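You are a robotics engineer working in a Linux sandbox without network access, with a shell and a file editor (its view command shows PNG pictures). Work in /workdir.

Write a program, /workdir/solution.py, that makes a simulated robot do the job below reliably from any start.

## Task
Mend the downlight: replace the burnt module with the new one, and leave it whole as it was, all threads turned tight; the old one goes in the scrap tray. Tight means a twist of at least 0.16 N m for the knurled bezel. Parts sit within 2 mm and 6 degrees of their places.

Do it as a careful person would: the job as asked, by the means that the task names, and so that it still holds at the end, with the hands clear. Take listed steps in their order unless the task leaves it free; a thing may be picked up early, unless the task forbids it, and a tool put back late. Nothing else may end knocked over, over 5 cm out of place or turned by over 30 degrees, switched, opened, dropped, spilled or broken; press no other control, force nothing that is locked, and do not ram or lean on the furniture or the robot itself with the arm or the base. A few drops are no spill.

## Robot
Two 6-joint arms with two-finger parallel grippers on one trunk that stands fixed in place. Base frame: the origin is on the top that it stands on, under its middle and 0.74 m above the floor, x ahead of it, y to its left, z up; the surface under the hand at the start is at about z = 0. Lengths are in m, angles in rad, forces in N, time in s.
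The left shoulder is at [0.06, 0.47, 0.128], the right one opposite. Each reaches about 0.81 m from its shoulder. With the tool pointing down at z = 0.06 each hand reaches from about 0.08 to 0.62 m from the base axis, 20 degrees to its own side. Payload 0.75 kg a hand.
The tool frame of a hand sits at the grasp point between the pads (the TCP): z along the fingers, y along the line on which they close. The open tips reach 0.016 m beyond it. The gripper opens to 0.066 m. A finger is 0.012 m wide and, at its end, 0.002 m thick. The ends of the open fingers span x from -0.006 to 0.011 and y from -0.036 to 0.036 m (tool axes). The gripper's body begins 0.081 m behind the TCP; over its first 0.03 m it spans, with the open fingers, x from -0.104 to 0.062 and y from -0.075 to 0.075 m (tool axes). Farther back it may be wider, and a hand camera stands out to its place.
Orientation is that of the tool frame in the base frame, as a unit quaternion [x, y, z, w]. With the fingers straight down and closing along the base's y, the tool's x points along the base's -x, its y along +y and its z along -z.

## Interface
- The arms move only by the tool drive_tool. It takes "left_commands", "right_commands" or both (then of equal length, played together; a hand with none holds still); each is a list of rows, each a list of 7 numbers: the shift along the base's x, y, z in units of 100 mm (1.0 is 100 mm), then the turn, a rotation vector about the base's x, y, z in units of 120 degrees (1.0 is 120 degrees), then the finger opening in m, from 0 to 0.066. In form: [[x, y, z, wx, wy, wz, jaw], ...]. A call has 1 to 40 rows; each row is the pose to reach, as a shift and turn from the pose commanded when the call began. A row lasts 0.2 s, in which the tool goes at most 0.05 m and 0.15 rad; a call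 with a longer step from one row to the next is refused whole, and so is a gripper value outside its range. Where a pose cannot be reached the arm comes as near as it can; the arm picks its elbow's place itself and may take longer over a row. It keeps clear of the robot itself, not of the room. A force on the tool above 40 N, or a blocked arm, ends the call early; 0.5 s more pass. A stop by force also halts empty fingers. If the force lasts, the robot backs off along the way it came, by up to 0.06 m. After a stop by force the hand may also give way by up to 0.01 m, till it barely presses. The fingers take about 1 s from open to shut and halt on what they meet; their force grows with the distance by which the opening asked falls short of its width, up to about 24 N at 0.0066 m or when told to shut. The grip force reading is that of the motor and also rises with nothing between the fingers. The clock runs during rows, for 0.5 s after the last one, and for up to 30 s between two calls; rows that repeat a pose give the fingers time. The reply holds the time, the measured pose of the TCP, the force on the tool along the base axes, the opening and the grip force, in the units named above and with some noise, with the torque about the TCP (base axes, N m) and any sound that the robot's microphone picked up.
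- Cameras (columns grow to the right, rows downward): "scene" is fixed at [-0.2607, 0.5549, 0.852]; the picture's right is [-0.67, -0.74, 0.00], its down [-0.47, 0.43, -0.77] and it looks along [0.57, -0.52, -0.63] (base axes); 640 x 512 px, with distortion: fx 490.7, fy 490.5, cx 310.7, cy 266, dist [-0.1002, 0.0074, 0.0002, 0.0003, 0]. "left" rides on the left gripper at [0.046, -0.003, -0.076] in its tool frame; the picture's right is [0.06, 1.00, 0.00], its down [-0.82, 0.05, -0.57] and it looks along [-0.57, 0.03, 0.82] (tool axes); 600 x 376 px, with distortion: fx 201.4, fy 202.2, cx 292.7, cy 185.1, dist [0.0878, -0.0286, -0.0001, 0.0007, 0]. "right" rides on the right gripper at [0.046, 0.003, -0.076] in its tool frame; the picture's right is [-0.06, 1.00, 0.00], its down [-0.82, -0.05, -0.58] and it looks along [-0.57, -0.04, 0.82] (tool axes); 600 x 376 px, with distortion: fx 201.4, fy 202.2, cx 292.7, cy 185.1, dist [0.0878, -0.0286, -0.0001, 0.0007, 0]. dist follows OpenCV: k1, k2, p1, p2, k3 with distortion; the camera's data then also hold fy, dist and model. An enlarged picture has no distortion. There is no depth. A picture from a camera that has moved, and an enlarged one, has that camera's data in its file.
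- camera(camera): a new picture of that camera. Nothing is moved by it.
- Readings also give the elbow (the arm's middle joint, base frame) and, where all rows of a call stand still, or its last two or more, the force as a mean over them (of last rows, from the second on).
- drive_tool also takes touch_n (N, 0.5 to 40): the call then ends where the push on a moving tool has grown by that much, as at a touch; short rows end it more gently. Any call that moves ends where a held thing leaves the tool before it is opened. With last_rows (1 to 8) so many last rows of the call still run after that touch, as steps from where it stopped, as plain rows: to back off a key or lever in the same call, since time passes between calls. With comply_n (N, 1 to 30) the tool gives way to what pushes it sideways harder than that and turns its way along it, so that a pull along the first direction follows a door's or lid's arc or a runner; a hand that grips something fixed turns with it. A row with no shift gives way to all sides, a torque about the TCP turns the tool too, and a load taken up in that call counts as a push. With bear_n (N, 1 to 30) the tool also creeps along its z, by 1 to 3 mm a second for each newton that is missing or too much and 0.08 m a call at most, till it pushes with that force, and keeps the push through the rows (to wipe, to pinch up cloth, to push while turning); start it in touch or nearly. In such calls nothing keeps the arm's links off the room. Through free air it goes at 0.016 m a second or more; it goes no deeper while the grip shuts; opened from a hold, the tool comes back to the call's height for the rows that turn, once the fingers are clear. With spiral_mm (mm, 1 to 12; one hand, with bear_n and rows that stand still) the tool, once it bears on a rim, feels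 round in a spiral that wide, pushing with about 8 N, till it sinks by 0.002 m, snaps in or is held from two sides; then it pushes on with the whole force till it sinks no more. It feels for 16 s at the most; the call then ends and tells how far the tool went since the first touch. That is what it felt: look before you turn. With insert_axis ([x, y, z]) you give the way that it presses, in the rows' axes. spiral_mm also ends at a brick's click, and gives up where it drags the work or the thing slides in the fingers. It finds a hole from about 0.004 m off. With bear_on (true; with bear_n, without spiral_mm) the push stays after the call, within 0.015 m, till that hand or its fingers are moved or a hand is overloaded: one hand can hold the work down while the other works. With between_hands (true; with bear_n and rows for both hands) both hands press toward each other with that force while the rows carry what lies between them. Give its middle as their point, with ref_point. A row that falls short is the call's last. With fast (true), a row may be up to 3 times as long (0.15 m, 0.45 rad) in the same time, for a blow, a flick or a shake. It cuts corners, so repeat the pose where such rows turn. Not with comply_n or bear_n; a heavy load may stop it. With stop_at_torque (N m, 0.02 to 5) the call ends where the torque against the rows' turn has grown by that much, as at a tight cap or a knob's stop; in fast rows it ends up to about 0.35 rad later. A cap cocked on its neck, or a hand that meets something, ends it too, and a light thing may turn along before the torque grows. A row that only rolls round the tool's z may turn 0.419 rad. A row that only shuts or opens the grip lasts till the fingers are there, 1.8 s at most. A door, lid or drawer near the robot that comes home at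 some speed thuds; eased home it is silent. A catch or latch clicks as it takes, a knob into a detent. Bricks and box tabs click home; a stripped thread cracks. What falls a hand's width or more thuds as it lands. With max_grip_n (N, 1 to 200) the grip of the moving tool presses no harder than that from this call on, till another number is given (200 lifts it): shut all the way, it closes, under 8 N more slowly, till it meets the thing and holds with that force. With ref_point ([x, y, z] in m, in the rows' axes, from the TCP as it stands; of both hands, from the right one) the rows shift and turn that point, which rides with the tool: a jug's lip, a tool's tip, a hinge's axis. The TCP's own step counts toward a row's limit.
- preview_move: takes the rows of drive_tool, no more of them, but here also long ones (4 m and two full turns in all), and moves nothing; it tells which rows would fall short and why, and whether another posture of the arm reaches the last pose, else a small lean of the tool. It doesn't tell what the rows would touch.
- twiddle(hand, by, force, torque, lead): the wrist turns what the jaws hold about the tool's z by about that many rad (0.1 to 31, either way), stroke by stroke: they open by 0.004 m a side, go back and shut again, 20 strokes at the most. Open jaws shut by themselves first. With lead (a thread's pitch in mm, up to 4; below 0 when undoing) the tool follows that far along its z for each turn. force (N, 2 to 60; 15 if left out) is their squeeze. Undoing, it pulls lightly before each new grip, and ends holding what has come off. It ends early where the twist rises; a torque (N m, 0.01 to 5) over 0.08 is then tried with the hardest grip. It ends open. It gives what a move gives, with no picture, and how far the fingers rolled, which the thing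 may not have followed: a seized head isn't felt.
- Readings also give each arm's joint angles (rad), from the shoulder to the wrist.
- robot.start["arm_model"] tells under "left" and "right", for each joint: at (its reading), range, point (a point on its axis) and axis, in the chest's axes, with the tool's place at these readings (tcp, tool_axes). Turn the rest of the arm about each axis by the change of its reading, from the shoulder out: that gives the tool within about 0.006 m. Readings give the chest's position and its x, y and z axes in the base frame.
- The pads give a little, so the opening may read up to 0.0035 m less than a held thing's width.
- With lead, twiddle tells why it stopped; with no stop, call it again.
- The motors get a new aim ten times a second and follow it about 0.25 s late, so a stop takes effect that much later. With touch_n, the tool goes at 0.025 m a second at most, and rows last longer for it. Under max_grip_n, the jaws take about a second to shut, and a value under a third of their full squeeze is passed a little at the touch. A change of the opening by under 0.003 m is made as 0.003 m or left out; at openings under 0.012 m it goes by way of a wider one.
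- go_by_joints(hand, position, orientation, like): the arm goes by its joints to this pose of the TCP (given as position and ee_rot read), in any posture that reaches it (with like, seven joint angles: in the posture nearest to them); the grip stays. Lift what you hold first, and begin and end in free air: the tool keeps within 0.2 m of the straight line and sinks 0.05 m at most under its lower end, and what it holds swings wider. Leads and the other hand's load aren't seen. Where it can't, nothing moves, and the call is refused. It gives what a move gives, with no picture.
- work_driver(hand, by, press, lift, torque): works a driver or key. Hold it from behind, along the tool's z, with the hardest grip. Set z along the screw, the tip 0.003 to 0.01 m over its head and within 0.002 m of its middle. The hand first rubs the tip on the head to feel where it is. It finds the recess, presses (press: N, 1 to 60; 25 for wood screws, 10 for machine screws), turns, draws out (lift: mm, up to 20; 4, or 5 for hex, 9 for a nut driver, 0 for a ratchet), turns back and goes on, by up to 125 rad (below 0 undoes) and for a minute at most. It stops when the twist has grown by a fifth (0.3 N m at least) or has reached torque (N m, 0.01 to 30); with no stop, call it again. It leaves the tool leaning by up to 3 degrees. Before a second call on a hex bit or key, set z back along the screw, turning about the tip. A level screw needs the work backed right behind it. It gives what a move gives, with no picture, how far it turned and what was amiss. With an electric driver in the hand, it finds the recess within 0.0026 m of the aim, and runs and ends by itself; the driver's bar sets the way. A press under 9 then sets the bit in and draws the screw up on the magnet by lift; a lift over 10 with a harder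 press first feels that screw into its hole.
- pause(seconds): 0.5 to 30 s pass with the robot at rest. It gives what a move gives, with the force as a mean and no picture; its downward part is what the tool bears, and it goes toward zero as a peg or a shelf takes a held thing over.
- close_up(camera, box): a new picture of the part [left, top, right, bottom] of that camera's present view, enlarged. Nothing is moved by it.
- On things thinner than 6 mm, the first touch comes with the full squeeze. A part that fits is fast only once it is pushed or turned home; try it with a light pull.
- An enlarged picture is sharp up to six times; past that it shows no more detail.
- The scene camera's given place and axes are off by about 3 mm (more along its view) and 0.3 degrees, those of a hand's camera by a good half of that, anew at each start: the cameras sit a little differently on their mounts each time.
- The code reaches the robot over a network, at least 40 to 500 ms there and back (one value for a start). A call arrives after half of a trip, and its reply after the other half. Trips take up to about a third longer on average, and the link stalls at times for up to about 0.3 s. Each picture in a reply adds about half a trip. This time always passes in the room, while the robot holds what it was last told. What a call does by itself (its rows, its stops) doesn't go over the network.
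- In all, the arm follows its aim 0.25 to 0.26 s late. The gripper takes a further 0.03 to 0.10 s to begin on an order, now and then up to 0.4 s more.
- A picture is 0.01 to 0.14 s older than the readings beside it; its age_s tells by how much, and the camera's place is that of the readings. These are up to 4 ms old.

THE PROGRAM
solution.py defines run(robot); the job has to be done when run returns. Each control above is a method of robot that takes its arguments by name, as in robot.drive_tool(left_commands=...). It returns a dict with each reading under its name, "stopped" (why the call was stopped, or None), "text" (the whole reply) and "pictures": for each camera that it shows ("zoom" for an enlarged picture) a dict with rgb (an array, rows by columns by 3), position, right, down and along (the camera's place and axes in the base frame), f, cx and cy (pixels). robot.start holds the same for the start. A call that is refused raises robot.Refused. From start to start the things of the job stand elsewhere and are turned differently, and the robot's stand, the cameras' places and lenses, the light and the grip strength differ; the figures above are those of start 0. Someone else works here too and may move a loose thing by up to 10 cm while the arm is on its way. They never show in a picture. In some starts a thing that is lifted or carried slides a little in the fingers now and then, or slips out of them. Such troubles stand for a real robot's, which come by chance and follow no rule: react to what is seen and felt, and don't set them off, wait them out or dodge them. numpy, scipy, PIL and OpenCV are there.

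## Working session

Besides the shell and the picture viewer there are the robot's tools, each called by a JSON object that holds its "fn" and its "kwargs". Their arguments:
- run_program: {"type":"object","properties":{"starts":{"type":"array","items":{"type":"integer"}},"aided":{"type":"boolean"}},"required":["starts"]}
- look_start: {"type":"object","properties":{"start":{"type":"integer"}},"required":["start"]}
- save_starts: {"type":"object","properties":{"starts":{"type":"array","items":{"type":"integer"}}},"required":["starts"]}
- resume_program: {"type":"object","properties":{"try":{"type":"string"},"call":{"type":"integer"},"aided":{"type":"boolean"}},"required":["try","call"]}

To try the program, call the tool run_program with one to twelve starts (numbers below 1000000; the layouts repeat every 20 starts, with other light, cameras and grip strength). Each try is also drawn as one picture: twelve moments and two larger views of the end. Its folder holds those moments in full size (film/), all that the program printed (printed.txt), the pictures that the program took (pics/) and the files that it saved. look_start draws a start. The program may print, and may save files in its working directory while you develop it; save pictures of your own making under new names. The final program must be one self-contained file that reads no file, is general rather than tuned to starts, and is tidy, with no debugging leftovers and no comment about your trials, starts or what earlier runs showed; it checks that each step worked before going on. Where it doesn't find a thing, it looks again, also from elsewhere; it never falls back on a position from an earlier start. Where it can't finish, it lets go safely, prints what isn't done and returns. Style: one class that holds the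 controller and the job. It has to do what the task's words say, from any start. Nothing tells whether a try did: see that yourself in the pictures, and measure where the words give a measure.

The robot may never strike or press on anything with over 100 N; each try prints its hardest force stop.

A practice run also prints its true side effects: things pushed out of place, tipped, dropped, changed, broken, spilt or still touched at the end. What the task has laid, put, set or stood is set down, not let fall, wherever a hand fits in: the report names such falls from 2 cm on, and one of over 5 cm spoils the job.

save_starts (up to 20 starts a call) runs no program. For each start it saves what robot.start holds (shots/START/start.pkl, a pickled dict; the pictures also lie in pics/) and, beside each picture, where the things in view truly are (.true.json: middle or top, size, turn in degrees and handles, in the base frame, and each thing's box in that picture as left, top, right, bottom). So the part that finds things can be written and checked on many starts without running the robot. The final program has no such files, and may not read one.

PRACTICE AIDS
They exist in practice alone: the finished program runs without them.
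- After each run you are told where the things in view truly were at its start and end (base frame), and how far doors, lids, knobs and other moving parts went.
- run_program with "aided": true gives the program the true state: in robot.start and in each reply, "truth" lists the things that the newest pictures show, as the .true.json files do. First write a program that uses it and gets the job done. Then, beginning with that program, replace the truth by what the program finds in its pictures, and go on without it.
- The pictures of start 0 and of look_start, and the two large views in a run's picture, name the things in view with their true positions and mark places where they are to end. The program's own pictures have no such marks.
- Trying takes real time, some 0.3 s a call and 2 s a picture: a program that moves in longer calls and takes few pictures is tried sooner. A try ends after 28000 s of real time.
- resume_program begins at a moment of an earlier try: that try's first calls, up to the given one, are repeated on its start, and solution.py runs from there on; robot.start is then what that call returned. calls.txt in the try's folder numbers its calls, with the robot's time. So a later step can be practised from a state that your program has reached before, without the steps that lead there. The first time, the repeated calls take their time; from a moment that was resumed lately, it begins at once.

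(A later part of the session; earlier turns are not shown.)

```bash
cd /workdir; cut -c1-175 runs/023_start0/printed.txt | head -180
```

```text
331   343 CLASP right 0.0535 -2.8
332   345   travel err [-0.8 -0.2 -1.1] r [ -0.8  -0.1 119.4] tilt [0.3 0.3] q6 -0.01 F [-3.7, -2.6, -0.1] M [-0.01, -0.03, -0.05] w 0.0655
333   347   roll -2.79 r [  0.5   0.6 118.4] tilt [0.3 0.2] q6 -2.79 F [-1.0, -0.9, -0.7] M [0.0, 0.03, -0.01] w 0.0655
334   348   travel err [-0.4 -0.4  1. ] r [ -0.5  -0.4 111.5] tilt [-0.3  0.1] q6 -2.80 F [-0.2, 1.0, 0.5] M [0.02, 0.0, -0.04] w 0.0655
334   348   CREEP right [ 368.75 -153.13   80.5 ]
335   348     .  -7.0 r [ -0.   -0.8 104.3] tilt [-0.1  0. ] q6 -2.80 F [0.3, 0.9, 0.4] M [-0.02, 0.04, -0.03] w 0.0655
336   349     .  -7.0 r [ 0.7  0.3 97.3] tilt [-0.3  0. ] q6 -2.80 F [0.4, 0.7, 1.2] M [0.01, 0.01, -0.01] w 0.0655
337   350     .  -7.0 r [ 0.3 -0.1 90. ] tilt [-0.2  0. ] q6 -2.80 F [0.0, 0.2, 1.3] M [-0.01, 0.04, 0.02] w 0.0655
338   351     .  -7.0 r [ 0.3 -0.1 82.8] tilt [-0.2  0.1] q6 -2.80 F [0.2, 0.5, 1.5] M [-0.03, 0.0, 0.03] w 0.0655
339   352     .  -2.3 r [ 0.4  0.1 80.2] tilt [-0.2  0.1] q6 -2.80 F [0.4, 0.4, 1.6] M [-0.03, 0.02, 0.02] w 0.0655
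339   352   SETTLE right [ 368.75 -153.13   80.5 ]
340   353   grip r [ 0.1  0.6 79.9] tilt [-0.3  0. ] q6 -2.80 F [1.3, 1.3, 5.2] M [0.04, 0.09, 0.02] w 0.0554
341   355 roll 1.40 r [-0.  -0.3 79.5] tilt [-0.2 -0. ] q6 -1.41 F [-1.3, -1.5, 2.9] M [0.21, -0.29, 0.06] w 0.0554
342   357 roll 1.40 r [-0.9 -0.3 79.3] tilt [-0.2 -0. ] q6 -0.01 F [1.4, 0.2, 6.5] M [0.08, 0.11, 0.08] w 0.0554
343   359 roll 1.40 r [-1.1  0.4 78.9] tilt [-0.3  0.1] q6 1.38 F [2.4, 1.0, 0.3] M [0.21, -0.13, 0.14] w 0.0554
344   361 roll 1.40 r [-0.5  1.  78.5] tilt [-0.   0.2] q6 2.79 F [3.4, 3.6, 4.5] M [-0.01, 0.06, 0.07] w 0.0554
345   362 grip r [-2.1 -1.1 77. ] tilt [-0.4 -0.1] q6 2.79 F [0.1, -0.1, 0.5] M [0.07, -0.04, 0.06] w 0.066
346   364 roll -2.80 r [-2.9 -2.2 76.7] tilt [-0.5 -0.5] q6 0.02 F [-2.5, -1.6, -0.5] M [0.01, 0.01, -0.02] w 0.066
347   364 inspect bezel share 0.78 n 186 at [-0.22 -0.1  51.65] tilt [0.25 0.06] yaw 90.0 d [-0.22 -0.1  -0.85]
347   364 CLASP right 0.05165285565727677 -2.8
348   366   travel err [1.8 2.5 3. ] r [  1.8   2.6 121.6] tilt [0.2 0.3] q6 -0.00 F [-0.3, -0.4, -2.2] M [-0.01, -0.02, -0.03] w 0.066
349   368   roll -2.80 r [  3.5   4.  125.6] tilt [0.8 0.8] q6 -2.79 F [3.1, 2.3, 1.3] M [0.0, 0.05, -0.04] w 0.066
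350   368   travel err [-1.6 -0.8 -2.2] r [ -1.7  -0.9 106.4] tilt [-0.3 -0.3] q6 -2.80 F [0.0, -0.4, 0.7] M [-0.02, 0.01, -0.03] w 0.066
350   368   CREEP right [ 368.75 -153.13   78.65]
351   369     .  -7.0 r [-0.2  0.  98.9] tilt [-0.3 -0.2] q6 -2.81 F [-0.7, 0.6, 0.2] M [-0.05, 0.02, -0.03] w 0.066
352   370     .  -7.0 r [ 1.1 -1.1 91.9] tilt [-0.3 -0.2] q6 -2.82 F [-0.2, 1.1, 1.5] M [-0.01, 0.02, -0.02] w 0.066
353   371     .  -7.0 r [ 1.2 -0.7 85. ] tilt [-0.4 -0.2] q6 -2.82 F [0.5, 0.1, 1.1] M [-0.03, 0.0, 0.03] w 0.066
354   372     .  -6.4 r [-0.3  0.4 79.2] tilt [-0.2 -0.2] q6 -2.81 F [0.1, -0.4, 0.7] M [0.01, 0.03, 0.1] w 0.066
354   372   SETTLE right [ 368.75 -153.13   78.65]
355   373   grip r [-0.2  0.4 78.9] tilt [-0.2 -0.2] q6 -2.81 F [0.3, -0.8, 5.4] M [0.02, 0.08, 0.02] w 0.0556
356   375 roll 1.40 r [-0.5 -0.2 78.6] tilt [-0.3 -0.3] q6 -1.42 F [-0.3, -1.7, 3.8] M [0.07, -0.05, 0.04] w 0.0556
357   377 roll 1.40 r [-0.8  0.2 78. ] tilt [-0.2 -0.3] q6 -0.02 F [0.6, 0.5, 2.4] M [0.1, 0.17, 0.05] w 0.0555
358   379 roll 1.40 r [-0.6  0.9 77.9] tilt [-0.1 -0.2] q6 1.38 F [2.3, 1.7, 1.8] M [0.08, -0.01, 0.08] w 0.0555
359   381 roll 1.40 r [-0.1  0.9 77.5] tilt [-0.1 -0.1] q6 2.78 F [2.2, 0.3, 2.4] M [0.14, 0.23, 0.06] w 0.0554
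360   382 grip r [-1.7  0.8 76.5] tilt [-0.3 -0.2] q6 2.79 F [2.4, 1.1, 1.5] M [-0.01, 0.0, 0.05] w 0.066
361   384 roll -2.80 r [-3.5 -0.  75.4] tilt [-0.8 -0.5] q6 0.00 F [-1.9, -2.2, 0.3] M [0.02, -0.01, -0.05] w 0.066
362   384 inspect bezel share 0.79 n 188 at [-0.08  0.   50.45] tilt [0.25 0.12] yaw 89.9 d [-0.08  0.   -0.21]
362   384 CLASP right 0.050446320689704276 -2.8
363   386   travel err [0.6 1.7 2. ] r [  0.6   1.7 119.5] tilt [ 0.3 -0. ] q6 0.01 F [0.3, 0.7, -1.5] M [0.01, -0.01, 0.04] w 0.066
364   388   roll -2.81 r [  2.5   1.7 122.8] tilt [0.7 0.4] q6 -2.78 F [1.9, 2.0, 0.5] M [-0.05, 0.0, -0.03] w 0.066
365   389   travel err [-0.8  0.4 -0.8] r [ -0.9   0.4 106.7] tilt [-0.2 -0. ] q6 -2.81 F [-0.5, 0.2, 1.4] M [0.0, -0.02, -0.03] w 0.066
365   389   CREEP right [ 368.75 -153.13   77.45]
366   390     .  -7.0 r [-1.   0.3 99. ] tilt [-0.4 -0. ] q6 -2.81 F [-0.1, 1.1, 1.0] M [-0.03, 0.05, -0.06] w 0.066
367   390     .  -7.0 r [-0.1  0.  91.8] tilt [-0.4 -0. ] q6 -2.81 F [0.2, 1.0, 0.9] M [-0.06, 0.03, -0.04] w 0.066
368   391     .  -7.0 r [ 0.3 -0.2 84.5] tilt [-0.5 -0. ] q6 -2.82 F [-0.8, 0.6, 1.3] M [-0.05, 0.03, -0.06] w 0.066
369   392     .  -7.0 r [ 0.2 -0.3 78.1] tilt [-0.4  0. ] q6 -2.82 F [0.6, 0.7, 1.6] M [-0.05, -0.01, -0.03] w 0.066
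370   393     .  -0.6 r [ 0.2 -0.3 77.7] tilt [-0.4  0. ] q6 -2.82 F [0.5, -0.2, 0.2] M [-0.05, -0.01, 0.03] w 0.066
370   393   SETTLE right [ 368.75 -153.13   77.45]
371   394   grip r [-0.2  0.4 77.4] tilt [-0.4  0.1] q6 -2.82 F [0.3, 0.1, 5.6] M [0.06, 0.1, -0.01] w 0.0563
372   396 roll 1.40 r [-0.1 -0.3 76.6] tilt [-0.3 -0.1] q6 -1.42 F [0.6, -0.9, 8.0] M [0.05, 0.01, 0.11] w 0.0563
373   398 roll 1.40 r [-0.8 -0.1 76.5] tilt [-0.5 -0.1] q6 -0.02 F [0.4, -0.6, 4.2] M [0.01, 0.2, 0.13] w 0.0563
374   400 roll 1.40 r [-0.9  0.5 76.1] tilt [-0.5 -0.1] q6 1.38 F [0.6, -0.8, 4.6] M [0.07, 0.0, 0.06] w 0.0561
375   402 roll 1.40 r [-0.4  0.9 75.7] tilt [-0.4  0.1] q6 2.78 F [1.5, 0.6, 0.2] M [0.06, -0.03, 0.09] w 0.0561
376   403 grip r [-0.7  0.6 75.6] tilt [-0.5 -0. ] q6 2.78 F [1.0, 0.4, 0.2] M [0.02, 0.03, 0.03] w 0.066
377   405 roll -2.80 r [-1.6 -0.1 75.2] tilt [-0.6 -0.2] q6 -0.00 F [-0.8, -0.4, 0.3] M [-0.06, 0.0, -0.03] w 0.066
378   405 inspect bezel share 0.73 n 175 at [ 0.08 -0.41 49.15] tilt [0.17 0.17] yaw 90.0 d [ 0.08 -0.41 -0.3 ]
378   405 CLASP right 0.04914900019234115 -2.8
379   408   roll -2.79 r [-1.2  0.3 74.4] tilt [-0.6 -0. ] q6 -2.80 F [1.2, 1.9, 1.6] M [-0.07, 0.01, -0.03] w 0.066
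379   408   SETTLE right [ 368.75 -153.13   76.15]
380   409     .   1.0 r [-0.3 -1.2 77.6] tilt [-0.8 -0.2] q6 -2.81 F [-3.4, -1.7, -0.4] M [0.01, -0.08, -0.04] w 0.066
381   409     .  -0.9 r [ 0.  -0.6 75.6] tilt [-1.1 -0.5] q6 -2.81 F [-2.6, -2.8, -0.4] M [-0.02, 0.02, 0.02] w 0.066
382   410     .   0.0 r [ 0.9  0.8 75.7] tilt [-1.  -0.4] q6 -2.81 F [-2.6, -3.1, 0.2] M [0.04, 0.0, 0.04] w 0.066
383   411     .   0.0 r [ 0.7  0.3 75.1] tilt [-1.1 -0.5] q6 -2.81 F [3.5, 1.6, 1.4] M [-0.02, 0.01, 0.07] w 0.066
384   412     .   0.6 r [-0.7  0.7 74.7] tilt [-1.2 -0.6] q6 -2.81 F [2.3, 1.8, -1.0] M [0.03, 0.01, -0.02] w 0.066
385   413     .   0.9 r [-1.6 -0.3 74.9] tilt [-1.5 -0.9] q6 -2.81 F [-1.8, -1.5, -1.1] M [0.02, -0.01, -0.05] w 0.066
386   413     .   0.7 r [-1.  -0.  75.5] tilt [-1.4 -0.8] q6 -2.81 F [-2.3, -2.4, -0.6] M [0.01, 0.02, -0.03] w 0.066
387   414     .   0.0 r [-0.4  0.5 75.6] tilt [-1.2 -0.7] q6 -2.81 F [-2.5, -2.1, -0.3] M [-0.04, 0.03, -0.02] w 0.066
388   415     .   0.0 r [-0.1  0.5 75.7] tilt [-1.2 -0.7] q6 -2.81 F [-2.7, -1.6, 0.1] M [-0.03, 0.03, -0.08] w 0.066
389   416     .   0.0 r [ 0.3  0.6 75.7] tilt [-1.2 -0.6] q6 -2.81 F [1.1, 1.4, 0.1] M [-0.02, 0.02, -0.05] w 0.066
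390   417     .   0.0 r [ 0.3  0.1 75.3] tilt [-1.2 -0.6] q6 -2.81 F [3.0, 1.9, 0.3] M [0.06, -0.04, -0.07] w 0.066
391   418   grip r [-0.1  0.3 75.2] tilt [-1.3 -0.4] q6 -2.82 F [3.4, 5.2, 0.8] M [0.0, 0.11, -0.04] w 0.0563
391   418 MARK last call 391
392   420 roll 1.05 r [-0.3  0.2 75.4] tilt [-1.3 -0.4] q6 -1.78 F [1.7, 3.9, -0.8] M [0.39, -0.13, 0.05] w 0.0563
393   421 roll 0.06 r [-0.3  0.1 75.4] tilt [-1.2 -0.3] q6 -1.71 F [2.0, 4.5, 0.4] M [0.17, 0.0, 0.06] w 0.0563
394   422 roll 0.06 r [-0.3  0.1 75.4] tilt [-1.2 -0.4] q6 -1.65 F [1.4, 3.9, -0.6] M [0.28, -0.07, 0.09] w 0.0563
395   423 roll 0.06 r [-0.3  0.2 75.3] tilt [-1.2 -0.2] q6 -1.60 F [1.8, 3.6, 0.7] M [0.21, -0.11, 0.06] w 0.0563
396   424 roll 0.06 r [-0.3  0.1 75.4] tilt [-1.1 -0.3] q6 -1.54 F [1.1, 3.0, 0.6] M [0.18, -0.12, 0.1] w 0.0563
397   424 roll 0.06 r [-0.4  0.  75.4] tilt [-1.2 -0.3] q6 -1.48 F [2.9, 5.0, -0.5] M [0.04, -0.03, 0.07] w 0.0563
398   425 roll 0.06 r [-0.4  0.  75.4] tilt [-1.1 -0.3] q6 -1.42 F [2.0, 4.4, -6.7] M [0.23, -0.21, 0.09] w 0.0563
399   426 roll 0.06 r [-0.3  0.  75.4] tilt [-1.1 -0.4] q6 -1.36 F [3.3, 3.1, -6.4] M [0.24, -0.2, 0.08] w 0.0563
400   427 roll 0.06 r [-0.4  0.1 75.3] tilt [-1.  -0.2] q6 -1.30 F [2.8, 4.5, -3.3] M [0.05, -0.02, 0.11] w 0.0563
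401   428 roll 0.06 r [-0.5 -0.  75.3] tilt [-1.1 -0.2] q6 -1.24 F [1.3, 4.6, -1.3] M [0.2, -0.24, 0.09] w 0.0563
402   428 roll 0.06 r [-0.5 -0.1 75.2] tilt [-1.2 -0.2] q6 -1.18 F [1.6, 3.7, 1.3] M [0.21, -0.18, 0.1] w 0.0563
403   429 roll 0.06 r [-0.5 -0.1 75.3] tilt [-1.2 -0.3] q6 -1.12 F [2.4, 3.0, -0.2] M [0.25, -0.18, 0.11] w 0.0563
404   430 roll 0.06 r [-0.5 -0.1 75.3] tilt [-1.1 -0.3] q6 -1.06 F [3.0, 3.4, 0.1] M [0.16, -0.09, 0.13] w 0.0563
405   431 roll 0.06 r [-0.6 -0.1 75.3] tilt [-1.1 -0.4] q6 -1.01 F [2.4, 4.6, -1.4] M [0.16, -0.15, 0.22] w 0.0563
406   432 roll 0.06 r [-0.6 -0.1 75.3] tilt [-1.2 -0.3] q6 -0.94 F [1.7, 2.4, -0.7] M [0.2, -0.15, 0.28] w 0.0563
407   432 roll 0.06 r [-0.6 -0.1 75.3] tilt [-1.1 -0.3] q6 -0.89 F [2.2, 3.9, -0.3] M [0.13, -0.14, 0.29] w 0.0563
408   433 roll 0.06 r [-0.6 -0.2 75.3] tilt [-1.1 -0.4] q6 -0.83 F [1.8, 3.5, 0.1] M [0.18, -0.24, 0.3] w 0.0563
409   434 roll 0.06 r [-0.5 -1.3 75.1] tilt [-1.1 -0.6] q6 -0.77 F [0.4, 2.1, 0.1] M [0.1, -0.19, 0.33] w 0.0563
410   435 roll 0.06 r [-0.6 -1.5 75.1] tilt [-1.1 -0.7] q6 -0.71 F [-0.2, 1.1, 0.2] M [0.07, -0.14, 0.34] w 0.0563
411   436 roll 0.06 r [-0.8 -2.1 75.3] tilt [-1.2 -0.8] q6 -0.64 F [0.9, 0.0, 0.3] M [0.04, -0.2, 0.13] w 0.0559
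412   436 roll 0.06 r [-1.5 -3.5 75.2] tilt [-1.3 -1.2] q6 -0.58 F [-1.8, -1.8, 1.1] M [0.0, -0.19, 0.2] w 0.0555
413   437 roll 0.06 r [-1.6 -3.1 75.3] tilt [-1.2 -1.1] q6 -0.52 F [0.3, 0.4, -0.8] M [0.01, -0.03, 0.33] w 0.0555
414   438 roll 0.06 r [-1.2 -2.6 75.3] tilt [-1.2 -1. ] q6 -0.46 F [0.1, 0.0, 0.1] M [-0.01, 0.0, 0.39] w 0.0555
415   439 roll 0.06 r [-1.3 -2.9 75.4] tilt [-1.1 -1.2] q6 -0.41 F [-1.2, -1.3, -0.1] M [0.03, -0.04, 0.51] w 0.0555
416   440 roll 0.06 r [-1.5 -3.  75.4] tilt [-1.2 -1.2] q6 -0.35 F [0.4, -2.0, 0.4] M [-0.06, -0.07, 0.49] w 0.0556
417   441 roll 0.06 r [-2.6 -4.2 75.5] tilt [-1.5 -1.5] q6 -0.28 F [-3.0, -2.8, 0.9] M [0.03, -0.01, 0.36] w 0.0552
418   442 roll 0.06 r [-3.8 -5.3 75.3] tilt [-1.7 -1.7] q6 -0.23 F [-5.8, -4.9, 1.9] M [0.0, -0.04, 0.47] w 0.0549
419   442 roll 0.06 r [-4.9 -6.3 75.4] tilt [-2. -2.] q6 -0.17 F [-6.0, -5.6, 2.8] M [0.11, -0.03, 0.71] w 0.0548
420   443 roll 0.06 r [-6.4 -7.5 75.7] tilt [-2.4 -2.3] q6 -0.11 F [-10.0, -7.2, 1.1] M [-0.03, -0.05, 0.41] w 0.0544
421   444 roll 0.06 r [-6.4 -6.8 75.4] tilt [-2.2 -2.3] q6 -0.06 F [-4.9, -4.3, 1.9] M [-0.12, 0.19, 0.91] w 0.0544
422   445 roll 0.06 r [-5.2 -4.8 75.4] tilt [-1.9 -1.8] q6 0.02 F [-2.6, -2.2, 1.8] M [-0.07, 0.21, 0.34] w 0.0548
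423   446 roll 0.06 r [-4.6 -4.  75.4] tilt [-1.7 -1.5] q6 0.07 F [-1.8, -2.2, -2.0] M [0.0, 0.11, 0.58] w 0.055
424   446 roll 0.06 r [-5.9 -4.2 75.5] tilt [-2.  -1.6] q6 0.13 F [-5.8, -3.5, 1.4] M [0.08, 0.01, 0.5] w 0.0544
425   447 roll 0.06 r [-7.2 -4.5 75.5] tilt [-2.2 -1.8] q6 0.18 F [-5.6, -3.7, 3.7] M [0.03, 0.08, 0.69] w 0.0541
426   448 roll 0.06 r [-8.7 -5.4 75.7] tilt [-2.6 -2.1] q6 0.24 F [-9.9, -8.4, 1.7] M [0.1, -0.05, 0.77] w 0.0541
427   449 roll 0.06 r [-9.6 -5.7 75.7] tilt [-2.7 -2.2] q6 0.27 F [-8.9, -8.4, 3.4] M [0.2, 0.03, 1.37] w 0.0536
428   450 grip r [-2.2 -3.8 76.3] tilt [-1.3 -1.2] q6 0.33 F [-1.1, -1.1, -1.2] M [0.0, 0.0, 0.0] w 0.0655
429   451 roll -0.33 r [-0.6 -2.9 76.7] tilt [-1.  -0.9] q6 0.02 F [0.3, 1.4, -0.4] M [-0.01, 0.02, -0.02] w 0.0655
430   451 inspect bezel share 0.76 n 182 at [-0.14 -0.22 48.87] tilt [0.27 0.21] yaw 89.9 d [-0.14 -0.22  0.37]
430   451 CLASP right 0.048866090072928955 -2.8
431   452   travel err [-0.7 -0.7 -1.1] r [ -0.7  -0.7 114.8] tilt [-0.1 -0. ] q6 0.00 F [0.1, -0.2, -2.2] M [-0.02, -0.03, -0.03] w 0.0655
432   454   roll -2.80 r [ -1.2   0.8 117.6] tilt [-0.2 -0. ] q6 -2.80 F [-0.1, 1.0, -1.5] M [-0.03, 0.0, -0.07] w 0.0655
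433   455   travel err [-0.5  1.7 -0.2] r [ -0.5   1.8 105.6] tilt [-0.1  0.3] q6 -2.81 F [0.7, -0.5, 1.0] M [-0.06, -0.01, 0.0] w 0.0655
433   455   CREEP right [ 368.75 -153.13   75.87]
434   456     .  -7.0 r [ 0.3 -1.5 99.2] tilt [-0.1  0.3] q6 -2.81 F [0.3, 0.5, 0.1] M [-0.01, 0.03, -0.01] w 0.0655
435   457     .  -7.0 r [ 1.1 -0.7 92.2] tilt [-0.1  0.3] q6 -2.81 F [0.0, -0.1, 1.0] M [0.0, 0.01, 0.06] w 0.0655
436   458     .  -7.0 r [ 0.3  0.3 85. ] tilt [-0.1  0.3] q6 -2.81 F [1.4, 0.9, 0.7] M [0.0, 0.04, 0.02] w 0.0655
437   458     .  -7.0 r [-0.2 -0.4 79. ] tilt [-0.1  0.3] q6 -2.81 F [-0.3, -0.9, 1.5] M [-0.05, 0.01, 0.04] w 0.0655
438   459     .  -3.2 r [ 0.2  0.4 75.3] tilt [-0.   0.3] q6 -2.81 F [0.4, 1.2, 2.5] M [-0.03, 0.01, 0.05] w 0.0655
438   459   SETTLE right [ 368.75 -153.13   75.87]
439   461   grip r [-0.   0.8 75. ] tilt [-0.   0.3] q6 -2.80 F [2.0, 0.5, 3.5] M [0.09, 0.08, 0.03] w 0.0554
439   461 MARK last call 439
440   462 roll 0.10 r [ 0.3  0.9 74.9] tilt [0.3 0.1] q6 -2.72 F [2.2, -0.7, 1.1] M [0.09, -0.11, 0.59] w 0.0559
441   462 roll 0.06 r [ 1.3  1.  74.9] tilt [0.6 0.2] q6 -2.66 F [2.6, -0.4, -0.5] M [0.12, -0.04, 0.58] w 0.0561
442   463 roll 0.06 r [ 3.1  1.1 74.8] tilt [0.9 0.3] q6 -2.59 F [5.1, 1.7, 2.2] M [-0.04, 0.05, 0.37] w 0.0556
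443   464 roll 0.06 r [ 4.6  1.3 75.1] tilt [1.1 0.5] q6 -2.55 F [7.4, 3.6, 0.1] M [-0.04, -0.05, 0.56] w 0.0552
444   465 roll 0.06 r [ 6.   1.2 75.1] tilt [1.3 0.7] q6 -2.49 F [9.7, 4.7, 1.4] M [-0.13, -0.02, 0.66] w 0.0552
445   466 roll 0.06 r [ 5.1  0.7 75.2] tilt [1.  0.6] q6 -2.41 F [5.3, 2.2, 0.4] M [0.0, -0.2, 0.19] w 0.0555
446   466 roll 0.06 r [ 3.6  0.8 75.2] tilt [0.7 0.4] q6 -2.36 F [4.0, 1.5, 3.6] M [0.18, -0.08, 0.46] w 0.0554
447   467 roll 0.06 r [ 3.5  0.6 74.8] tilt [0.8 0.4] q6 -2.30 F [3.7, 0.9, 3.0] M [-0.03, 0.0, 0.49] w 0.0556
448   468 roll 0.06 r [ 4.9 -0.4 74.7] tilt [1.  0.3] q6 -2.23 F [6.5, 2.2, 2.9] M [-0.08, -0.02, 0.37] w 0.055
449   469 roll 0.06 r [ 5.8 -0.6 74.6] tilt [1.1 0.2] q6 -2.18 F [6.7, 2.1, 0.2] M [-0.04, -0.07, 0.44] w 0.0548
450   470 roll 0.06 r [ 7.2 -1.4 74.7] tilt [1.2 0.3] q6 -2.12 F [9.0, 2.7, 1.5] M [-0.04, 0.0, 0.57] w 0.0546
451   470 roll 0.06 r [ 9.4 -2.5 74.8] tilt [1.6 0.2] q6 -2.06 F [6.8, 0.9, 2.3] M [0.04, -0.15, 0.4] w 0.0541
452   471 roll 0.06 r [ 9.1 -3.  74.8] tilt [1.3 0.2] q6 -2.00 F [7.7, 2.7, 4.4] M [-0.13, -0.09, 0.43] w 0.0541
453   473 roll 0.06 r [10.3 -4.4 74.8] tilt [1.5 0. ] q6 -1.93 F [6.9, 0.4, 2.1] M [-0.06, -0.13, 0.27] w 0.0528
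454   474 roll 0.06 r [11.4 -5.5 75. ] tilt [ 1.5 -0. ] q6 -1.88 F [8.9, -0.7, 3.7] M [-0.16, -0.1, 0.4] w 0.052
455   475 roll 0.06 r [12.1 -6.4 74.9] tilt [ 1.5 -0.1] q6 -1.83 F [7.4, -1.6, 0.8] M [0.12, -0.22, 0.79] w 0.0513
456   476 roll 0.06 r [13.4 -8.7 74.5] tilt [ 1.5 -0.2] q6 -1.75 F [8.5, -2.0, 1.1] M [-0.14, -0.02, 0.21] w 0.0501
457   477 roll 0.06 r [ 14.  -11.1  74.5] tilt [ 1.3 -0.4] q6 -1.68 F [7.9, -2.9, 4.6] M [-0.05, 0.07, 0.18] w 0.0481
458   478 roll 0.06 r [ 14.5 -12.7  74.3] tilt [ 1.2 -0.6] q6 -1.63 F [6.4, -6.9, 1.8] M [0.23, -0.03, 0.3] w 0.0473
459   479 roll 0.06 r [ 14.8 -14.9  73.5] tilt [ 0.9 -0.9] q6 -1.57 F [6.4, -7.4, 7.5] M [0.06, 0.22, 0.33] w 0.046
460   480 roll 0.06 r [ 15.3 -16.9  73.8] tilt [ 0.9 -1.3] q6 -1.51 F [4.7, -9.3, 3.7] M [0.12, 0.14, 0.36] w 0.0453
461   481 roll 0.06 r [ 15.3 -21.1  73.4] tilt [ 0.5 -1.9] q6 -1.45 F [2.8, -12.5, 5.5] M [0.25, 0.05, 0.19] w 0.0406
462   482 roll 0.06 r [ 15.2 -22.8  73.3] tilt [ 0.3 -2.2] q6 -1.40 F [-0.1, -15.4, 9.2] M [0.21, 0.07, 0.35] w 0.0391
463   483 roll 0.06 r [ 14.5 -25.1  73.2] tilt [ 0.1 -2.4] q6 -1.33 F [-0.7, -16.9, 11.0] M [0.24, 0.08, 0.31] w 0.0369
464   484 roll 0.06 r [ 13.9 -27.1  73.4] tilt [-0.1 -2.5] q6 -1.29 F [-3.5, -21.7, 10.8] M [0.37, 0.05, 0.49] w 0.0358
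465   484 roll 0.06 r [ 12.1 -29.7  73. ] tilt [-0.5 -3.1] q6 -1.22 F [-7.6, -23.9, 13.4] M [0.44, -0.06, 0.41] w 0.0319
466   485 roll 0.06 r [ 11.3 -31.   73.3] tilt [-0.7 -3.2] q6 -1.17 F [-7.7, -25.8, 14.4] M [0.45, -0.11, 0.65] w 0.0301
467   486 roll 0.06 r [  9.4 -33.6  73.2] tilt [-1.1 -3.6] q6 -1.11 F [-12.3, -28.9, 12.6] M [0.54, -0.16, 0.61] w 0.0266
468   487 roll 0.06 r [  8.1 -35.2  73.1] tilt [-1.4 -4.2] q6 -1.04 F [-16.2, -30.6, 15.5] M [0.69, -0.21, 0.66] w 0.0241
469   488 >> ['stops so far: 1, the hardest at 49 N', 'stopped in row 1 (right hand): the force on the tool passed its limit at 49 N (the readings are from after the stop); th
Traceback (most recent call last):
  File "solution.py", line 1134, in run
    s.roll(a,.06)
    ~~~~~~^^^^^^^
  File "solution.py", line 1109, in roll
    def roll(s,arm,angle,pace=.4,**o): r=super().roll(arm,angle,pace,**o); s.say(arm,'roll %.2f'%angle); return r
                                         ~~~~~~~~~~~~^^^^^^^^^^^^^^^^^^^^
  File "solution.py", line 689, in roll
    return self.drive(arm, [arm.aim + np.eye(6)[5] * angle * k / count for k in range(1, count + 1)], **options)
           ~~~~~~~~~~^^^^^^^^^^^^^^^^^^^^^^^^^^^^^^^^^^^^^^^^^^^^^^^^^^^^^^^^^^^^^^^^^^^^^^^^^^^^^^^^^^^^^^^^^^^
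  File "solution.py", line 578, in drive
    raise RuntimeError(reply["stopped"])
RuntimeError: stopped in row 1 (right hand): the force on the tool passed its limit at 49 N (the readings are from after the stop); the commanded pose is now the measured one
```

```bash
cd /workdir; ls shots/0 shots/0/pics 2>/dev/null; cat shots/0/pics/*scene*.true.json | head -c 2500; echo; grep -n "inspect bezel" runs/021_start0/printed.txt | head; sed -n 1,110p runs/021_start0/printed.txt | cut -c1-170
```

```text
shots/0:
pics
start.pkl

shots/0/pics:
000_left.json
000_left.png
000_left.true.json
000_right.json
000_right.png
000_right.true.json
000_scene.json
000_scene.png
000_scene.true.json
{"time_s": 0.0, "things": [{"name": "new module", "centre": [0.236, -0.304, 0.008], "size": [0.041, 0.041, 0.015], "yaw": 68.0, "tilt": 0, "foot_top_z": [0.0, 0.015], "box": [420, 280, 436, 295]}, {"name": "frosted lens", "centre": [0.367, -0.15, 0.091], "size": [0.045, 0.045, 0.013], "yaw": -90.0, "tilt": 0, "foot_top_z": [0.084, 0.097], "box": [345, 257, 360, 265]}, {"name": "knurled bezel", "centre": [0.367, -0.15, 0.074], "size": [0.057, 0.057, 0.052], "yaw": -90.0, "tilt": 0, "foot_top_z": [0.049, 0.1], "box": [340, 254, 364, 284]}, {"name": "scrap tray", "top": [0.357, 0.135, 0.004], "size": [0.118, 0.088], "yaw": -87.0}, {"name": "leaflet", "centre": [0.551, -0.249, 0.133], "size": [0.42, 0.193, 0.265], "yaw": -87.0, "tilt": 0, "foot_top_z": [0.0, 0.265], "box": [252, 131, 399, 294]}, {"name": "screw holder", "centre": [0.267, 0.71, 0.008], "size": [0.19, 0.04, 0.016], "yaw": -90.0, "tilt": 0, "foot_top_z": [0.0, 0.016], "box": [22, 501, 88, 541]}, {"name": "scrap tray", "centre": [0.357, 0.135, 0.018], "size": [0.15, 0.12, 0.035], "yaw": -87.0, "tilt": 0, "foot_top_z": [0.0, 0.035], "box":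 [224, 312, 304, 376]}]}
46: 35    56   inspect bezel share 0.75 n 179 at [-0.09  0.11 49.9 ] tilt [0.24 0.11] yaw 89.9 d [-0.09  0.11  0.4 ]
57: 44    71   inspect bezel share 0.74 n 178 at [-0.31 -0.31 51.45] tilt [0.24 0.24] yaw 90.0 d [-0.31 -0.31  0.55]
68: 53    87   inspect bezel share 0.78 n 186 at [-0.17 -0.12 52.5 ] tilt [0.27 0.1 ] yaw 89.9 d [-0.17 -0.12  0.05]
81: 64   104   inspect bezel share 0.77 n 184 at [-0.38 -0.62 53.05] tilt [0.21 0.19] yaw 90.0 d [-0.38 -0.62 -0.45]
95: 72   111     inspect bezel share 0.78 n 188 at [-0.44 -0.36 53.23] tilt [0.15 0.09] yaw 89.9 d [-0.44 -0.36  0.23]
126: 99   134     inspect bezel share 0.74 n 177 at [-118.34   53.65   12.88] tilt [-0.81 -1.46] yaw 106.0 d [ 0.89  0.8  -0.57]
382:282   302       inspect bezel share 0.97 n 231 at [-119.68   52.44    0.13] tilt [ 0.16 -0.02] yaw 106.8 d [-0.78 -1.54  0.13]
400:296   314     inspect bezel share 0.73 n 174 at [-119.86   52.42    0.55] tilt [0.1  0.07] yaw 106.8 d [-0.17 -0.03  0.55]
405:300   318     inspect bezel share 0.70 n 168 at [ -1.37  -1.27 113.66] tilt [-0.08  0.04] yaw 89.6 d [-0.34 -0.56 -0.38]
440:330   342     inspect bezel share 0.78 n 186 at [-0.16 -0.19 53.54] tilt [0.26 0.11] yaw 90.2 d [-0.16 -0.19  0.54]
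  0     0 SURVEY
  0     0   FIND lamp
  1     0     spy lamp ('scene', 'left', 'right') (array([ 368.75, -153.13]), 0)
  2     0   REST left
  3     2     travel err [-1.4 -0.4  3.1] l [-100.1  622.8  263.1] tilt [ 0.3 -0.1] q6 -0.00 F [1.8, -0.3, 2.2] M [0.0, 0.04, -0.02] w 0.066
  3     2 jig [ 0.37 -0.15  0.  ] -0.052292511243900844
  3     2 FIND scrap tray
  4     2   spy scrap tray ('scene', 'left', 'right') (array([360., 130.]), 0)
  4     2 FIND new module
  5     2   spy new module ('scene', 'left', 'right') (array([ 237.89, -307.45]), 0)
  5     2 CALIBRATE
  6     6   travel err [ 0.1  0.2 -1.8] r [-14.  -14.3 168.2] tilt [7.6 7.6] q6 0.00 F [-0.4, 0.5, 1.0] M [0.0, 0.06, -0.08] w 0.066
  7     6   correct True share 0.93 n 284 [ 3.74 -7.75  0.23 30.34 38.39 -8.94]
  8     7   travel err [ 0.2 -1.6  0.6] r [  0.2  -1.6 125.6] tilt [12.  12.1] q6 -0.00 F [0.5, -0.1, 0.8] M [-0.05, -0.01, -0.02] w 0.066
  9     7   correct True share 0.96 n 237 [-1.5   0.96  1.56 -1.27  2.91 -1.42]
 10    11   travel err [0.9 2.1 0.6] r [  1.8 -68.6 140.6] tilt [-0.6 22.2] q6 -1.26 F [2.7, 2.4, 1.0] M [0.0, -0.02, -0.08] w 0.066
 11    11   correct True share 0.78 n 186 [ 0.78  0.08  0.75  3.74  3.41 -0.43]
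 12    18   travel err [-0.8  0.9  0.1] r [-71.5  -0.  140.1] tilt [22.2  0. ] q6 1.27 F [-1.2, -3.8, -0.6] M [-0.01, 0.05, 0.05] w 0.066
 13    18   correct True share 0.98 n 301 [ 0.41 -1.4   1.9  -1.6   3.33  0.29]
 14    21   travel err [ 0.7 -0.4  0.5] r [  0.8  -0.5 125.5] tilt [ 0.2 -0.3] q6 2.00 F [-2.8, -2.6, -1.6] M [0.0, -0.03, 0.06] w 0.066
 15    21   correct True share 0.87 n 205 [-0.17  0.43  0.6   0.37  0.08  0.48]
 16    29   travel err [-1.1 -0.8 -1.6] r [ -1.1  -0.7 123.4] tilt [-0.1  0.3] q6 -2.00 F [1.1, 1.5, -0.1] M [0.02, -0.03, -0.03] w 0.066
 17    29   correct True share 0.73 n 219 [ 0.07  0.04 -0.06 -1.34 -0.41  0.2 ]
 18    34   travel err [0.1 1.6 4. ] r [  0.3   1.7 129. ] tilt [0.8 0.1] q6 0.02 F [-0.2, -0.3, 0.3] M [-0.01, 0.03, 0.06] w 0.066
 19    34   correct True share 0.93 n 274 [ 0.06 -0.   -0.3   0.19 -0.24 -0.19]
 19    34 MARK cal call 19
 19    34 UNSCREW
 19    34   CLASP right 0.0485 2.8
 20    35     travel err [-0.2 -0.5 -0.7] r [ -0.3  -0.6 114.8] tilt [-0.3 -0.5] q6 -0.00 F [0.1, 0.1, 1.3] M [-0.03, 0.03, -0.1] w 0.066
 21    37     roll 2.80 r [ -0.4  -0.4 111.8] tilt [-0.6 -0.2] q6 2.78 F [0.8, 0.8, 0.7] M [0.0, 0.05, 0.04] w 0.066
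 22    38     travel err [-0.2  0.2  1.5] r [ -0.2   0.2 107. ] tilt [ 0.  -0.2] q6 2.81 F [0.9, 0.1, 1.3] M [-0.04, -0.02, 0.03] w 0.066
 22    38     CREEP right [ 368.75 -153.13   75.5 ]
 23    39       .  -7.0 r [ -1.2  -0.3 100.9] tilt [ 0.1 -0.1] q6 2.81 F [-0.2, 0.2, 1.3] M [0.05, 0.05, 0.02] w 0.066
 24    40       .  -7.0 r [-0.2  0.6 94.6] tilt [ 0.3 -0.1] q6 2.81 F [0.2, -0.2, 1.0] M [-0.04, 0.02, -0.04] w 0.066
 25    41       .  -7.0 r [-0.7 -0.2 87.7] tilt [ 0.3 -0.1] q6 2.81 F [0.2, 0.8, 1.3] M [-0.03, 0.06, -0.07] w 0.066
 26    42       .  -7.0 r [ 0.3  0.7 81.2] tilt [ 0.3 -0.1] q6 2.81 F [0.2, -0.2, 1.6] M [-0.04, 0.02, -0.01] w 0.066
 27    42       .  -5.7 r [ 0.6  0.8 74.8] tilt [ 0.3 -0.1] q6 2.80 F [0.8, 0.5, 1.3] M [0.01, 0.06, -0.05] w 0.066
 27    42     SETTLE right [ 368.75 -153.13   75.5 ]
 28    43       .   0.0 r [ 0.2 -0.3 74. ] tilt [ 0.1 -0.2] q6 2.80 F [1.1, 1.4, 0.3] M [0.03, -0.03, -0.07] w 0.066
 29    44       .   0.9 r [-0.5 -1.  75.3] tilt [-0.3 -0.6] q6 2.80 F [-3.9, -2.3, -0.6] M [0.03, -0.01, 0.03] w 0.066
 30    45       .   0.0 r [-0.1 -0.5 75.2] tilt [-0.2 -0.6] q6 2.80 F [-3.0, -2.4, 0.3] M [0.05, -0.04, 0.04] w 0.066
 31    46     grip r [-0.6 -0.3 75.1] tilt [-0.3 -0.6] q6 2.80 F [-3.1, -4.2, -0.2] M [0.11, 0.04, 0.0] w 0.0563
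 32    52   roll -5.60 r [-0.7 -0.1 75.5] tilt [-0.3 -0.7] q6 -2.78 F [-4.1, -3.5, 2.3] M [-0.07, -0.08, -0.1] w 0.0563
 33    54   grip r [ 0.3  1.2 75.6] tilt [-0.  -0.4] q6 -2.79 F [-1.2, -0.8, 0.6] M [-0.02, 0.03, -0.02] w 0.066
 34    56   roll 2.80 r [-0.1  0.7 74.6] tilt [-0.3 -0.7] q6 -0.01 F [-2.3, -1.7, -0.8] M [0.0, -0.05, 0.02] w 0.066
 35    56   inspect bezel share 0.75 n 179 at [-0.09  0.11 49.9 ] tilt [0.24 0.11] yaw 89.9 d [-0.09  0.11  0.4 ]
 35    56   CLASP right 0.049899568877698856 2.8
 36    58     roll 2.80 r [ 0.4  1.5 74.4] tilt [-0.2 -0.4] q6 2.80 F [-0.7, -1.3, -0.3] M [-0.03, 0.05, 0.01] w 0.066
 36    58     SETTLE right [ 368.75 -153.13   76.9 ]
 37    59       .   1.5 r [-1.5 -0.6 74.8] tilt [-0.8 -0.9] q6 2.80 F [-1.5, 0.7, -0.7] M [0.07, -0.01, 0.01] w 0.066
 38    60       .   1.3 r [-0.7 -0.9 75.6] tilt [-0.7 -1. ] q6 2.80 F [-1.6, -1.4, -1.2] M [0.07, -0.02, 0.0] w 0.066
 39    60       .   0.8 r [ 0.4 -0.1 77.2] tilt [-0.6 -0.8] q6 2.80 F [-1.3, -1.4, -1.1] M [0.06, -0.02, -0.03] w 0.066
 40    62     grip r [-0.1  0.4 78. ] tilt [-0.8 -0.8] q6 2.80 F [-2.4, -1.2, 0.0] M [-0.01, 0.01, 0.07] w 0.0555
 41    68   roll -5.60 r [-0.2  0.1 78.7] tilt [-0.7 -0.9] q6 -2.79 F [-3.6, -0.3, 0.5] M [-0.23, -0.19, -0.1] w 0.0554
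 42    69   grip r [ 0.7  0.7 78.8] tilt [-0.5 -0.8] q6 -2.79 F [-0.6, -1.0, -0.7] M [-0.09, 0.04, -0.02] w 0.066
 43    71   roll 2.80 r [ 1.5 -0.1 79. ] tilt [-0.3 -0.8] q6 -0.00 F [0.6, -0.6, -0.8] M [0.02, 0.04, 0.02] w 0.066
 44    71   inspect bezel share 0.74 n 178 at [-0.31 -0.31 51.45] tilt [0.24 0.24] yaw 90.0 d [-0.31 -0.31  0.55]
 44    71   CLASP right 0.05145328457051973 2.8
 45    74     roll 2.80 r [ 1.7  0.4 79.1] tilt [-0.5 -0.6] q6 2.80 F [0.4, -0.4, 0.0] M [0.02, 0.02, 0.03] w 0.066
 45    74     SETTLE right [ 368.75 -153.13   78.45]
 46    75       .  -0.0 r [ 0.9 -0.9 77.5] tilt [-0.5 -0.9] q6 2.81 F [2.9, 3.2, 0.8] M [-0.03, 0.01, 0.04] w 0.066
 47    76       .   0.0 r [ 0.8 -1.  77.6] tilt [-0.5 -0.9] q6 2.81 F [3.0, 3.8, -1.3] M [0.0, 0.04, 0.05] w 0.066
 48    76       .   0.0 r [-0.2  0.1 77.7] tilt [-0.5 -0.9] q6 2.81 F [1.1, 1.4, -0.2] M [0.02, -0.03, 0.04] w 0.066
 49    78     grip r [-0.3  0.2 77.8] tilt [-0.5 -0.9] q6 2.81 F [3.3, 2.2, 0.3] M [-0.08, 0.02, 0.03] w 0.0555
 50    84   roll -5.60 r [-1.1  0.1 78.9] tilt [-0.5 -1. ] q6 -2.77 F [-0.2, 0.7, -0.3] M [-0.11, -0.15, -0.08] w 0.0554
 51    85   grip r [-0.2  0.8 78.9] tilt [-0.3 -0.8] q6 -2.78 F [1.5, 1.5, 0.0] M [-0.08, 0.06, -0.05] w 0.066
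 52    87   roll 2.80 r [-1.2  0.8 79.2] tilt [-0.4 -0.8] q6 0.00 F [0.9, 0.0, -0.1] M [0.03, -0.01, 0.01] w 0.066
 53    87   inspect bezel share 0.78 n 186 at [-0.17 -0.12 52.5 ] tilt [0.27 0.1 ] yaw 89.9 d [-0.17 -0.12  0.05]
 53    87   CLASP right 0.05249873399820285 2.8
 54    90     roll 2.79 r [-1.5  1.4 79.4] tilt [-0.5 -0.8] q6 2.79 F [2.5, 1.3, -0.1] M [-0.05, 0.07, 0.01] w 0.066
 54    90     SETTLE right [ 368.75 -153.13   79.5 ]
 55    90       .   0.0 r [-0.9  0.2 79.6] tilt [-0.6 -0.8] q6 2.80 F [0.0, 1.6, -0.9] M [0.09, 0.0, 0.0] w 0.066
 56    91       .  -0.0 r [-0.5 -1.  79.5] tilt [-0.5 -0.9] q6 2.80 F [-2.1, -1.1, -1.5] M [0.06, -0.02, -0.07] w 0.066
 57    92       .  -0.0 r [ 0.5  0.2 80.3] tilt [-0.5 -0.8] q6 2.80 F [-2.6, -2.4, -0.2] M [-0.07, 0.02, -0.01] w 0.066
 58    93       .  -0.0 r [ 0.6  0.3 80.2] tilt [-0.4 -0.7] q6 2.80 F [1.2, 0.8, -0.6] M [0.04, 0.0, 0.02] w 0.066
 59    94       .  -0.0 r [-0.1 -0.4 79.3] tilt [-0.6 -0.8] q6 2.80 F [2.6, 2.6, 0.2] M [-0.02, 0.0, 0.03] w 0.066
 60    95     grip r [-0.6 -0.2 79. ] tilt [-0.6 -0.8] q6 2.80 F [3.5, 3.4, -0.1] M [0.07, 0.14, 0.04] w 0.0559
 61   102   roll -5.60 r [-1.1  0.1 80. ] tilt [-0.2 -0.6] q6 -2.79 F [0.2, 1.9, 0.2] M [0.04, -0.08, 0.0] w 0.0556
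 62   102   grip r [-1.2  0.1 80. ] tilt [-0.2 -0.6] q6 -2.79 F [3.0, 2.1, 0.1] M [0.02, 0.0, 0.01] w 0.0657
 63   104   roll 2.80 r [-1.8 -0.4 80.1] tilt [-0.3 -0.7] q6 -0.01 F [0.9, 0.4, -0.4] M [0.0, -0.05, 0.05] w 0.0657
 64   104   inspect bezel share 0.77 n 184 at [-0.38 -0.62 53.05] tilt [0.21 0.19] yaw 90.0 d [-0.38 -0.62 -0.45]
 64   104   LET_GO right
 65   106     grip r [-2.2 -0.9 80.2] tilt [-0.5 -0.8] q6 -0.01 F [-0.2, 0.5, -0.9] M [0.02, -0.04, 0.04] w 0.0657
 65   106     CREEP right [ 366.59 -154.    100.19]
 66   106       .   8.0 r [-4.2 -3.2 81.4] tilt [-1.1 -1.6] q6 -0.00 F [-0.1, 0.3, -2.4] M [0.04, -0.04, 0.05] w 0.0657
 67   107       .   8.0 r [-1.9 -0.5 89.7] tilt [-1.  -1.3] q6 -0.00 F [-0.7, -1.1, -1.1] M [0.03, -0.03, 0.02] w 0.0657
 68   108       .   8.0 r [-2.5 -1.1 96.3] tilt [-1.2 -1.5] q6 -0.00 F [0.4, -0.2, -1.7] M [0.03, -0.03, 0.03] w 0.0657
 69   109       .   3.9 r [ -1.9  -0.7 100.8] tilt [-1.2 -1.5] q6 -0.00 F [0.0, 0.3, -1.3] M [0.05, -0.05, -0.01] w 0.0657
 70   110     travel err [-0.4 -0.3 -0.4] r [ -2.3  -1.  116.4] tilt [-1.2 -1.5] q6 -0.00 F [-0.1, -0.6, -2.2] M [0.04, -0.01, 0.03] w 0.0657
 70   110 MARK free call 70
 70   110 BRING bezel bench
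 70   110   REST left
 70   110   TAKE_FROM_LAMP right bezel
 71   111     travel err [ 1.1 -1.   2.3] r [  1.2  -1.  128.8] tilt [10.  10.1] q6 0.01 F [3.5, 2.4, 0.1] M [-0.03, -0.02, 0.01] w 0.0657
 72   111     inspect bezel share 0.78 n 188 at [-0.44 -0.36 53.23] tilt [0.15 0.09] yaw 89.9 d [-0.44 -0.36  0.23]
 72   111     GRASP right bezel  0.7980934466808929
 73   112       travel err [0.1 0.3 1.1] r [ -0.3  -0.  117.8] tilt [ 9.8 10.2] q6 0.00 F [0.7, 0.7, 1.7] M [-0.06, 0.04, 0.0] w 0.0657
 73   112       CREEP right [ 368.38 -153.45   80.23]
 74   113         .  -7.0 r [ -0.8  -0.3 110.5] tilt [ 9.8 10.2] q6 0.00 F [1.1, -0.3, 0.8] M [-0.05, -0.01, 0.02] w 0.0657
 75   114         .  -7.0 r [ -0.4   0.7 103.8] tilt [ 9.7 10.3] q6 -0.01 F [-0.8, 0.7, 1.4] M [-0.05, 0.03, -0.02] w 0.0657
 76   114         .  -7.0 r [-0.8  0.9 97.3] tilt [ 9.6 10.4] q6 -0.02 F [-0.5, 1.1, 0.6] M [-0.04, 0.04, -0.02] w 0.0657
 77   115         .  -7.0 r [-1.3 -0.8 89.8] tilt [ 9.6 10.4] q6 -0.02 F [1.0, 0.1, 1.9] M [-0.04, 0.05, -0.02] w 0.0657
 78   116         .  -7.0 r [ 0.1  0.3 82.4] tilt [ 9.6 10.4] q6 -0.02 F [0.6, 1.0, 1.1] M [-0.06, 0.02, -0.04] w 0.0657
 79   117         .  -2.1 r [-0.9 -0.8 79.6] tilt [ 9.4 10.4] q6 -0.02 F [0.5, 0.5, 1.6] M [-0.03, 0.01, -0.04] w 0.0657
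 79   117       SETTLE right [ 368.38 -153.45   80.23]
 80   118       grip r [-0.7 -0.5 79.1] tilt [ 9.5 10.5] q6 -0.03 F [0.1, 1.3, 3.7] M [-0.03, -0.1, -0.02] w 0.0559
 80   118     CREEP right [ 368.31 -153.49  102.  ] [ 6.19 -0.22 37.16]
 81   119       .   4.0 r [-1.6 -1.5 56.6] tilt [0.7 0.8] q6 -0.03 F [-1.3, -2.9, -1.1] M [0.03, -0.01, -0.04] w 0.0556
 82   120       .   4.0 r [-0.6 -0.3 60.4] tilt [0.9 0.7] q6 -0.03 F [-2.0, -2.1, -1.3] M [0.03, 0.01, -0.03] w 0.0556
 83   121       .   4.0 r [ 0.1 -1.2 64.4] tilt [1.2 1.1] q6 -0.03 F [-2.3, -1.5, -2.7] M [0.08, 0.03, -0.04] w 0.0556
```

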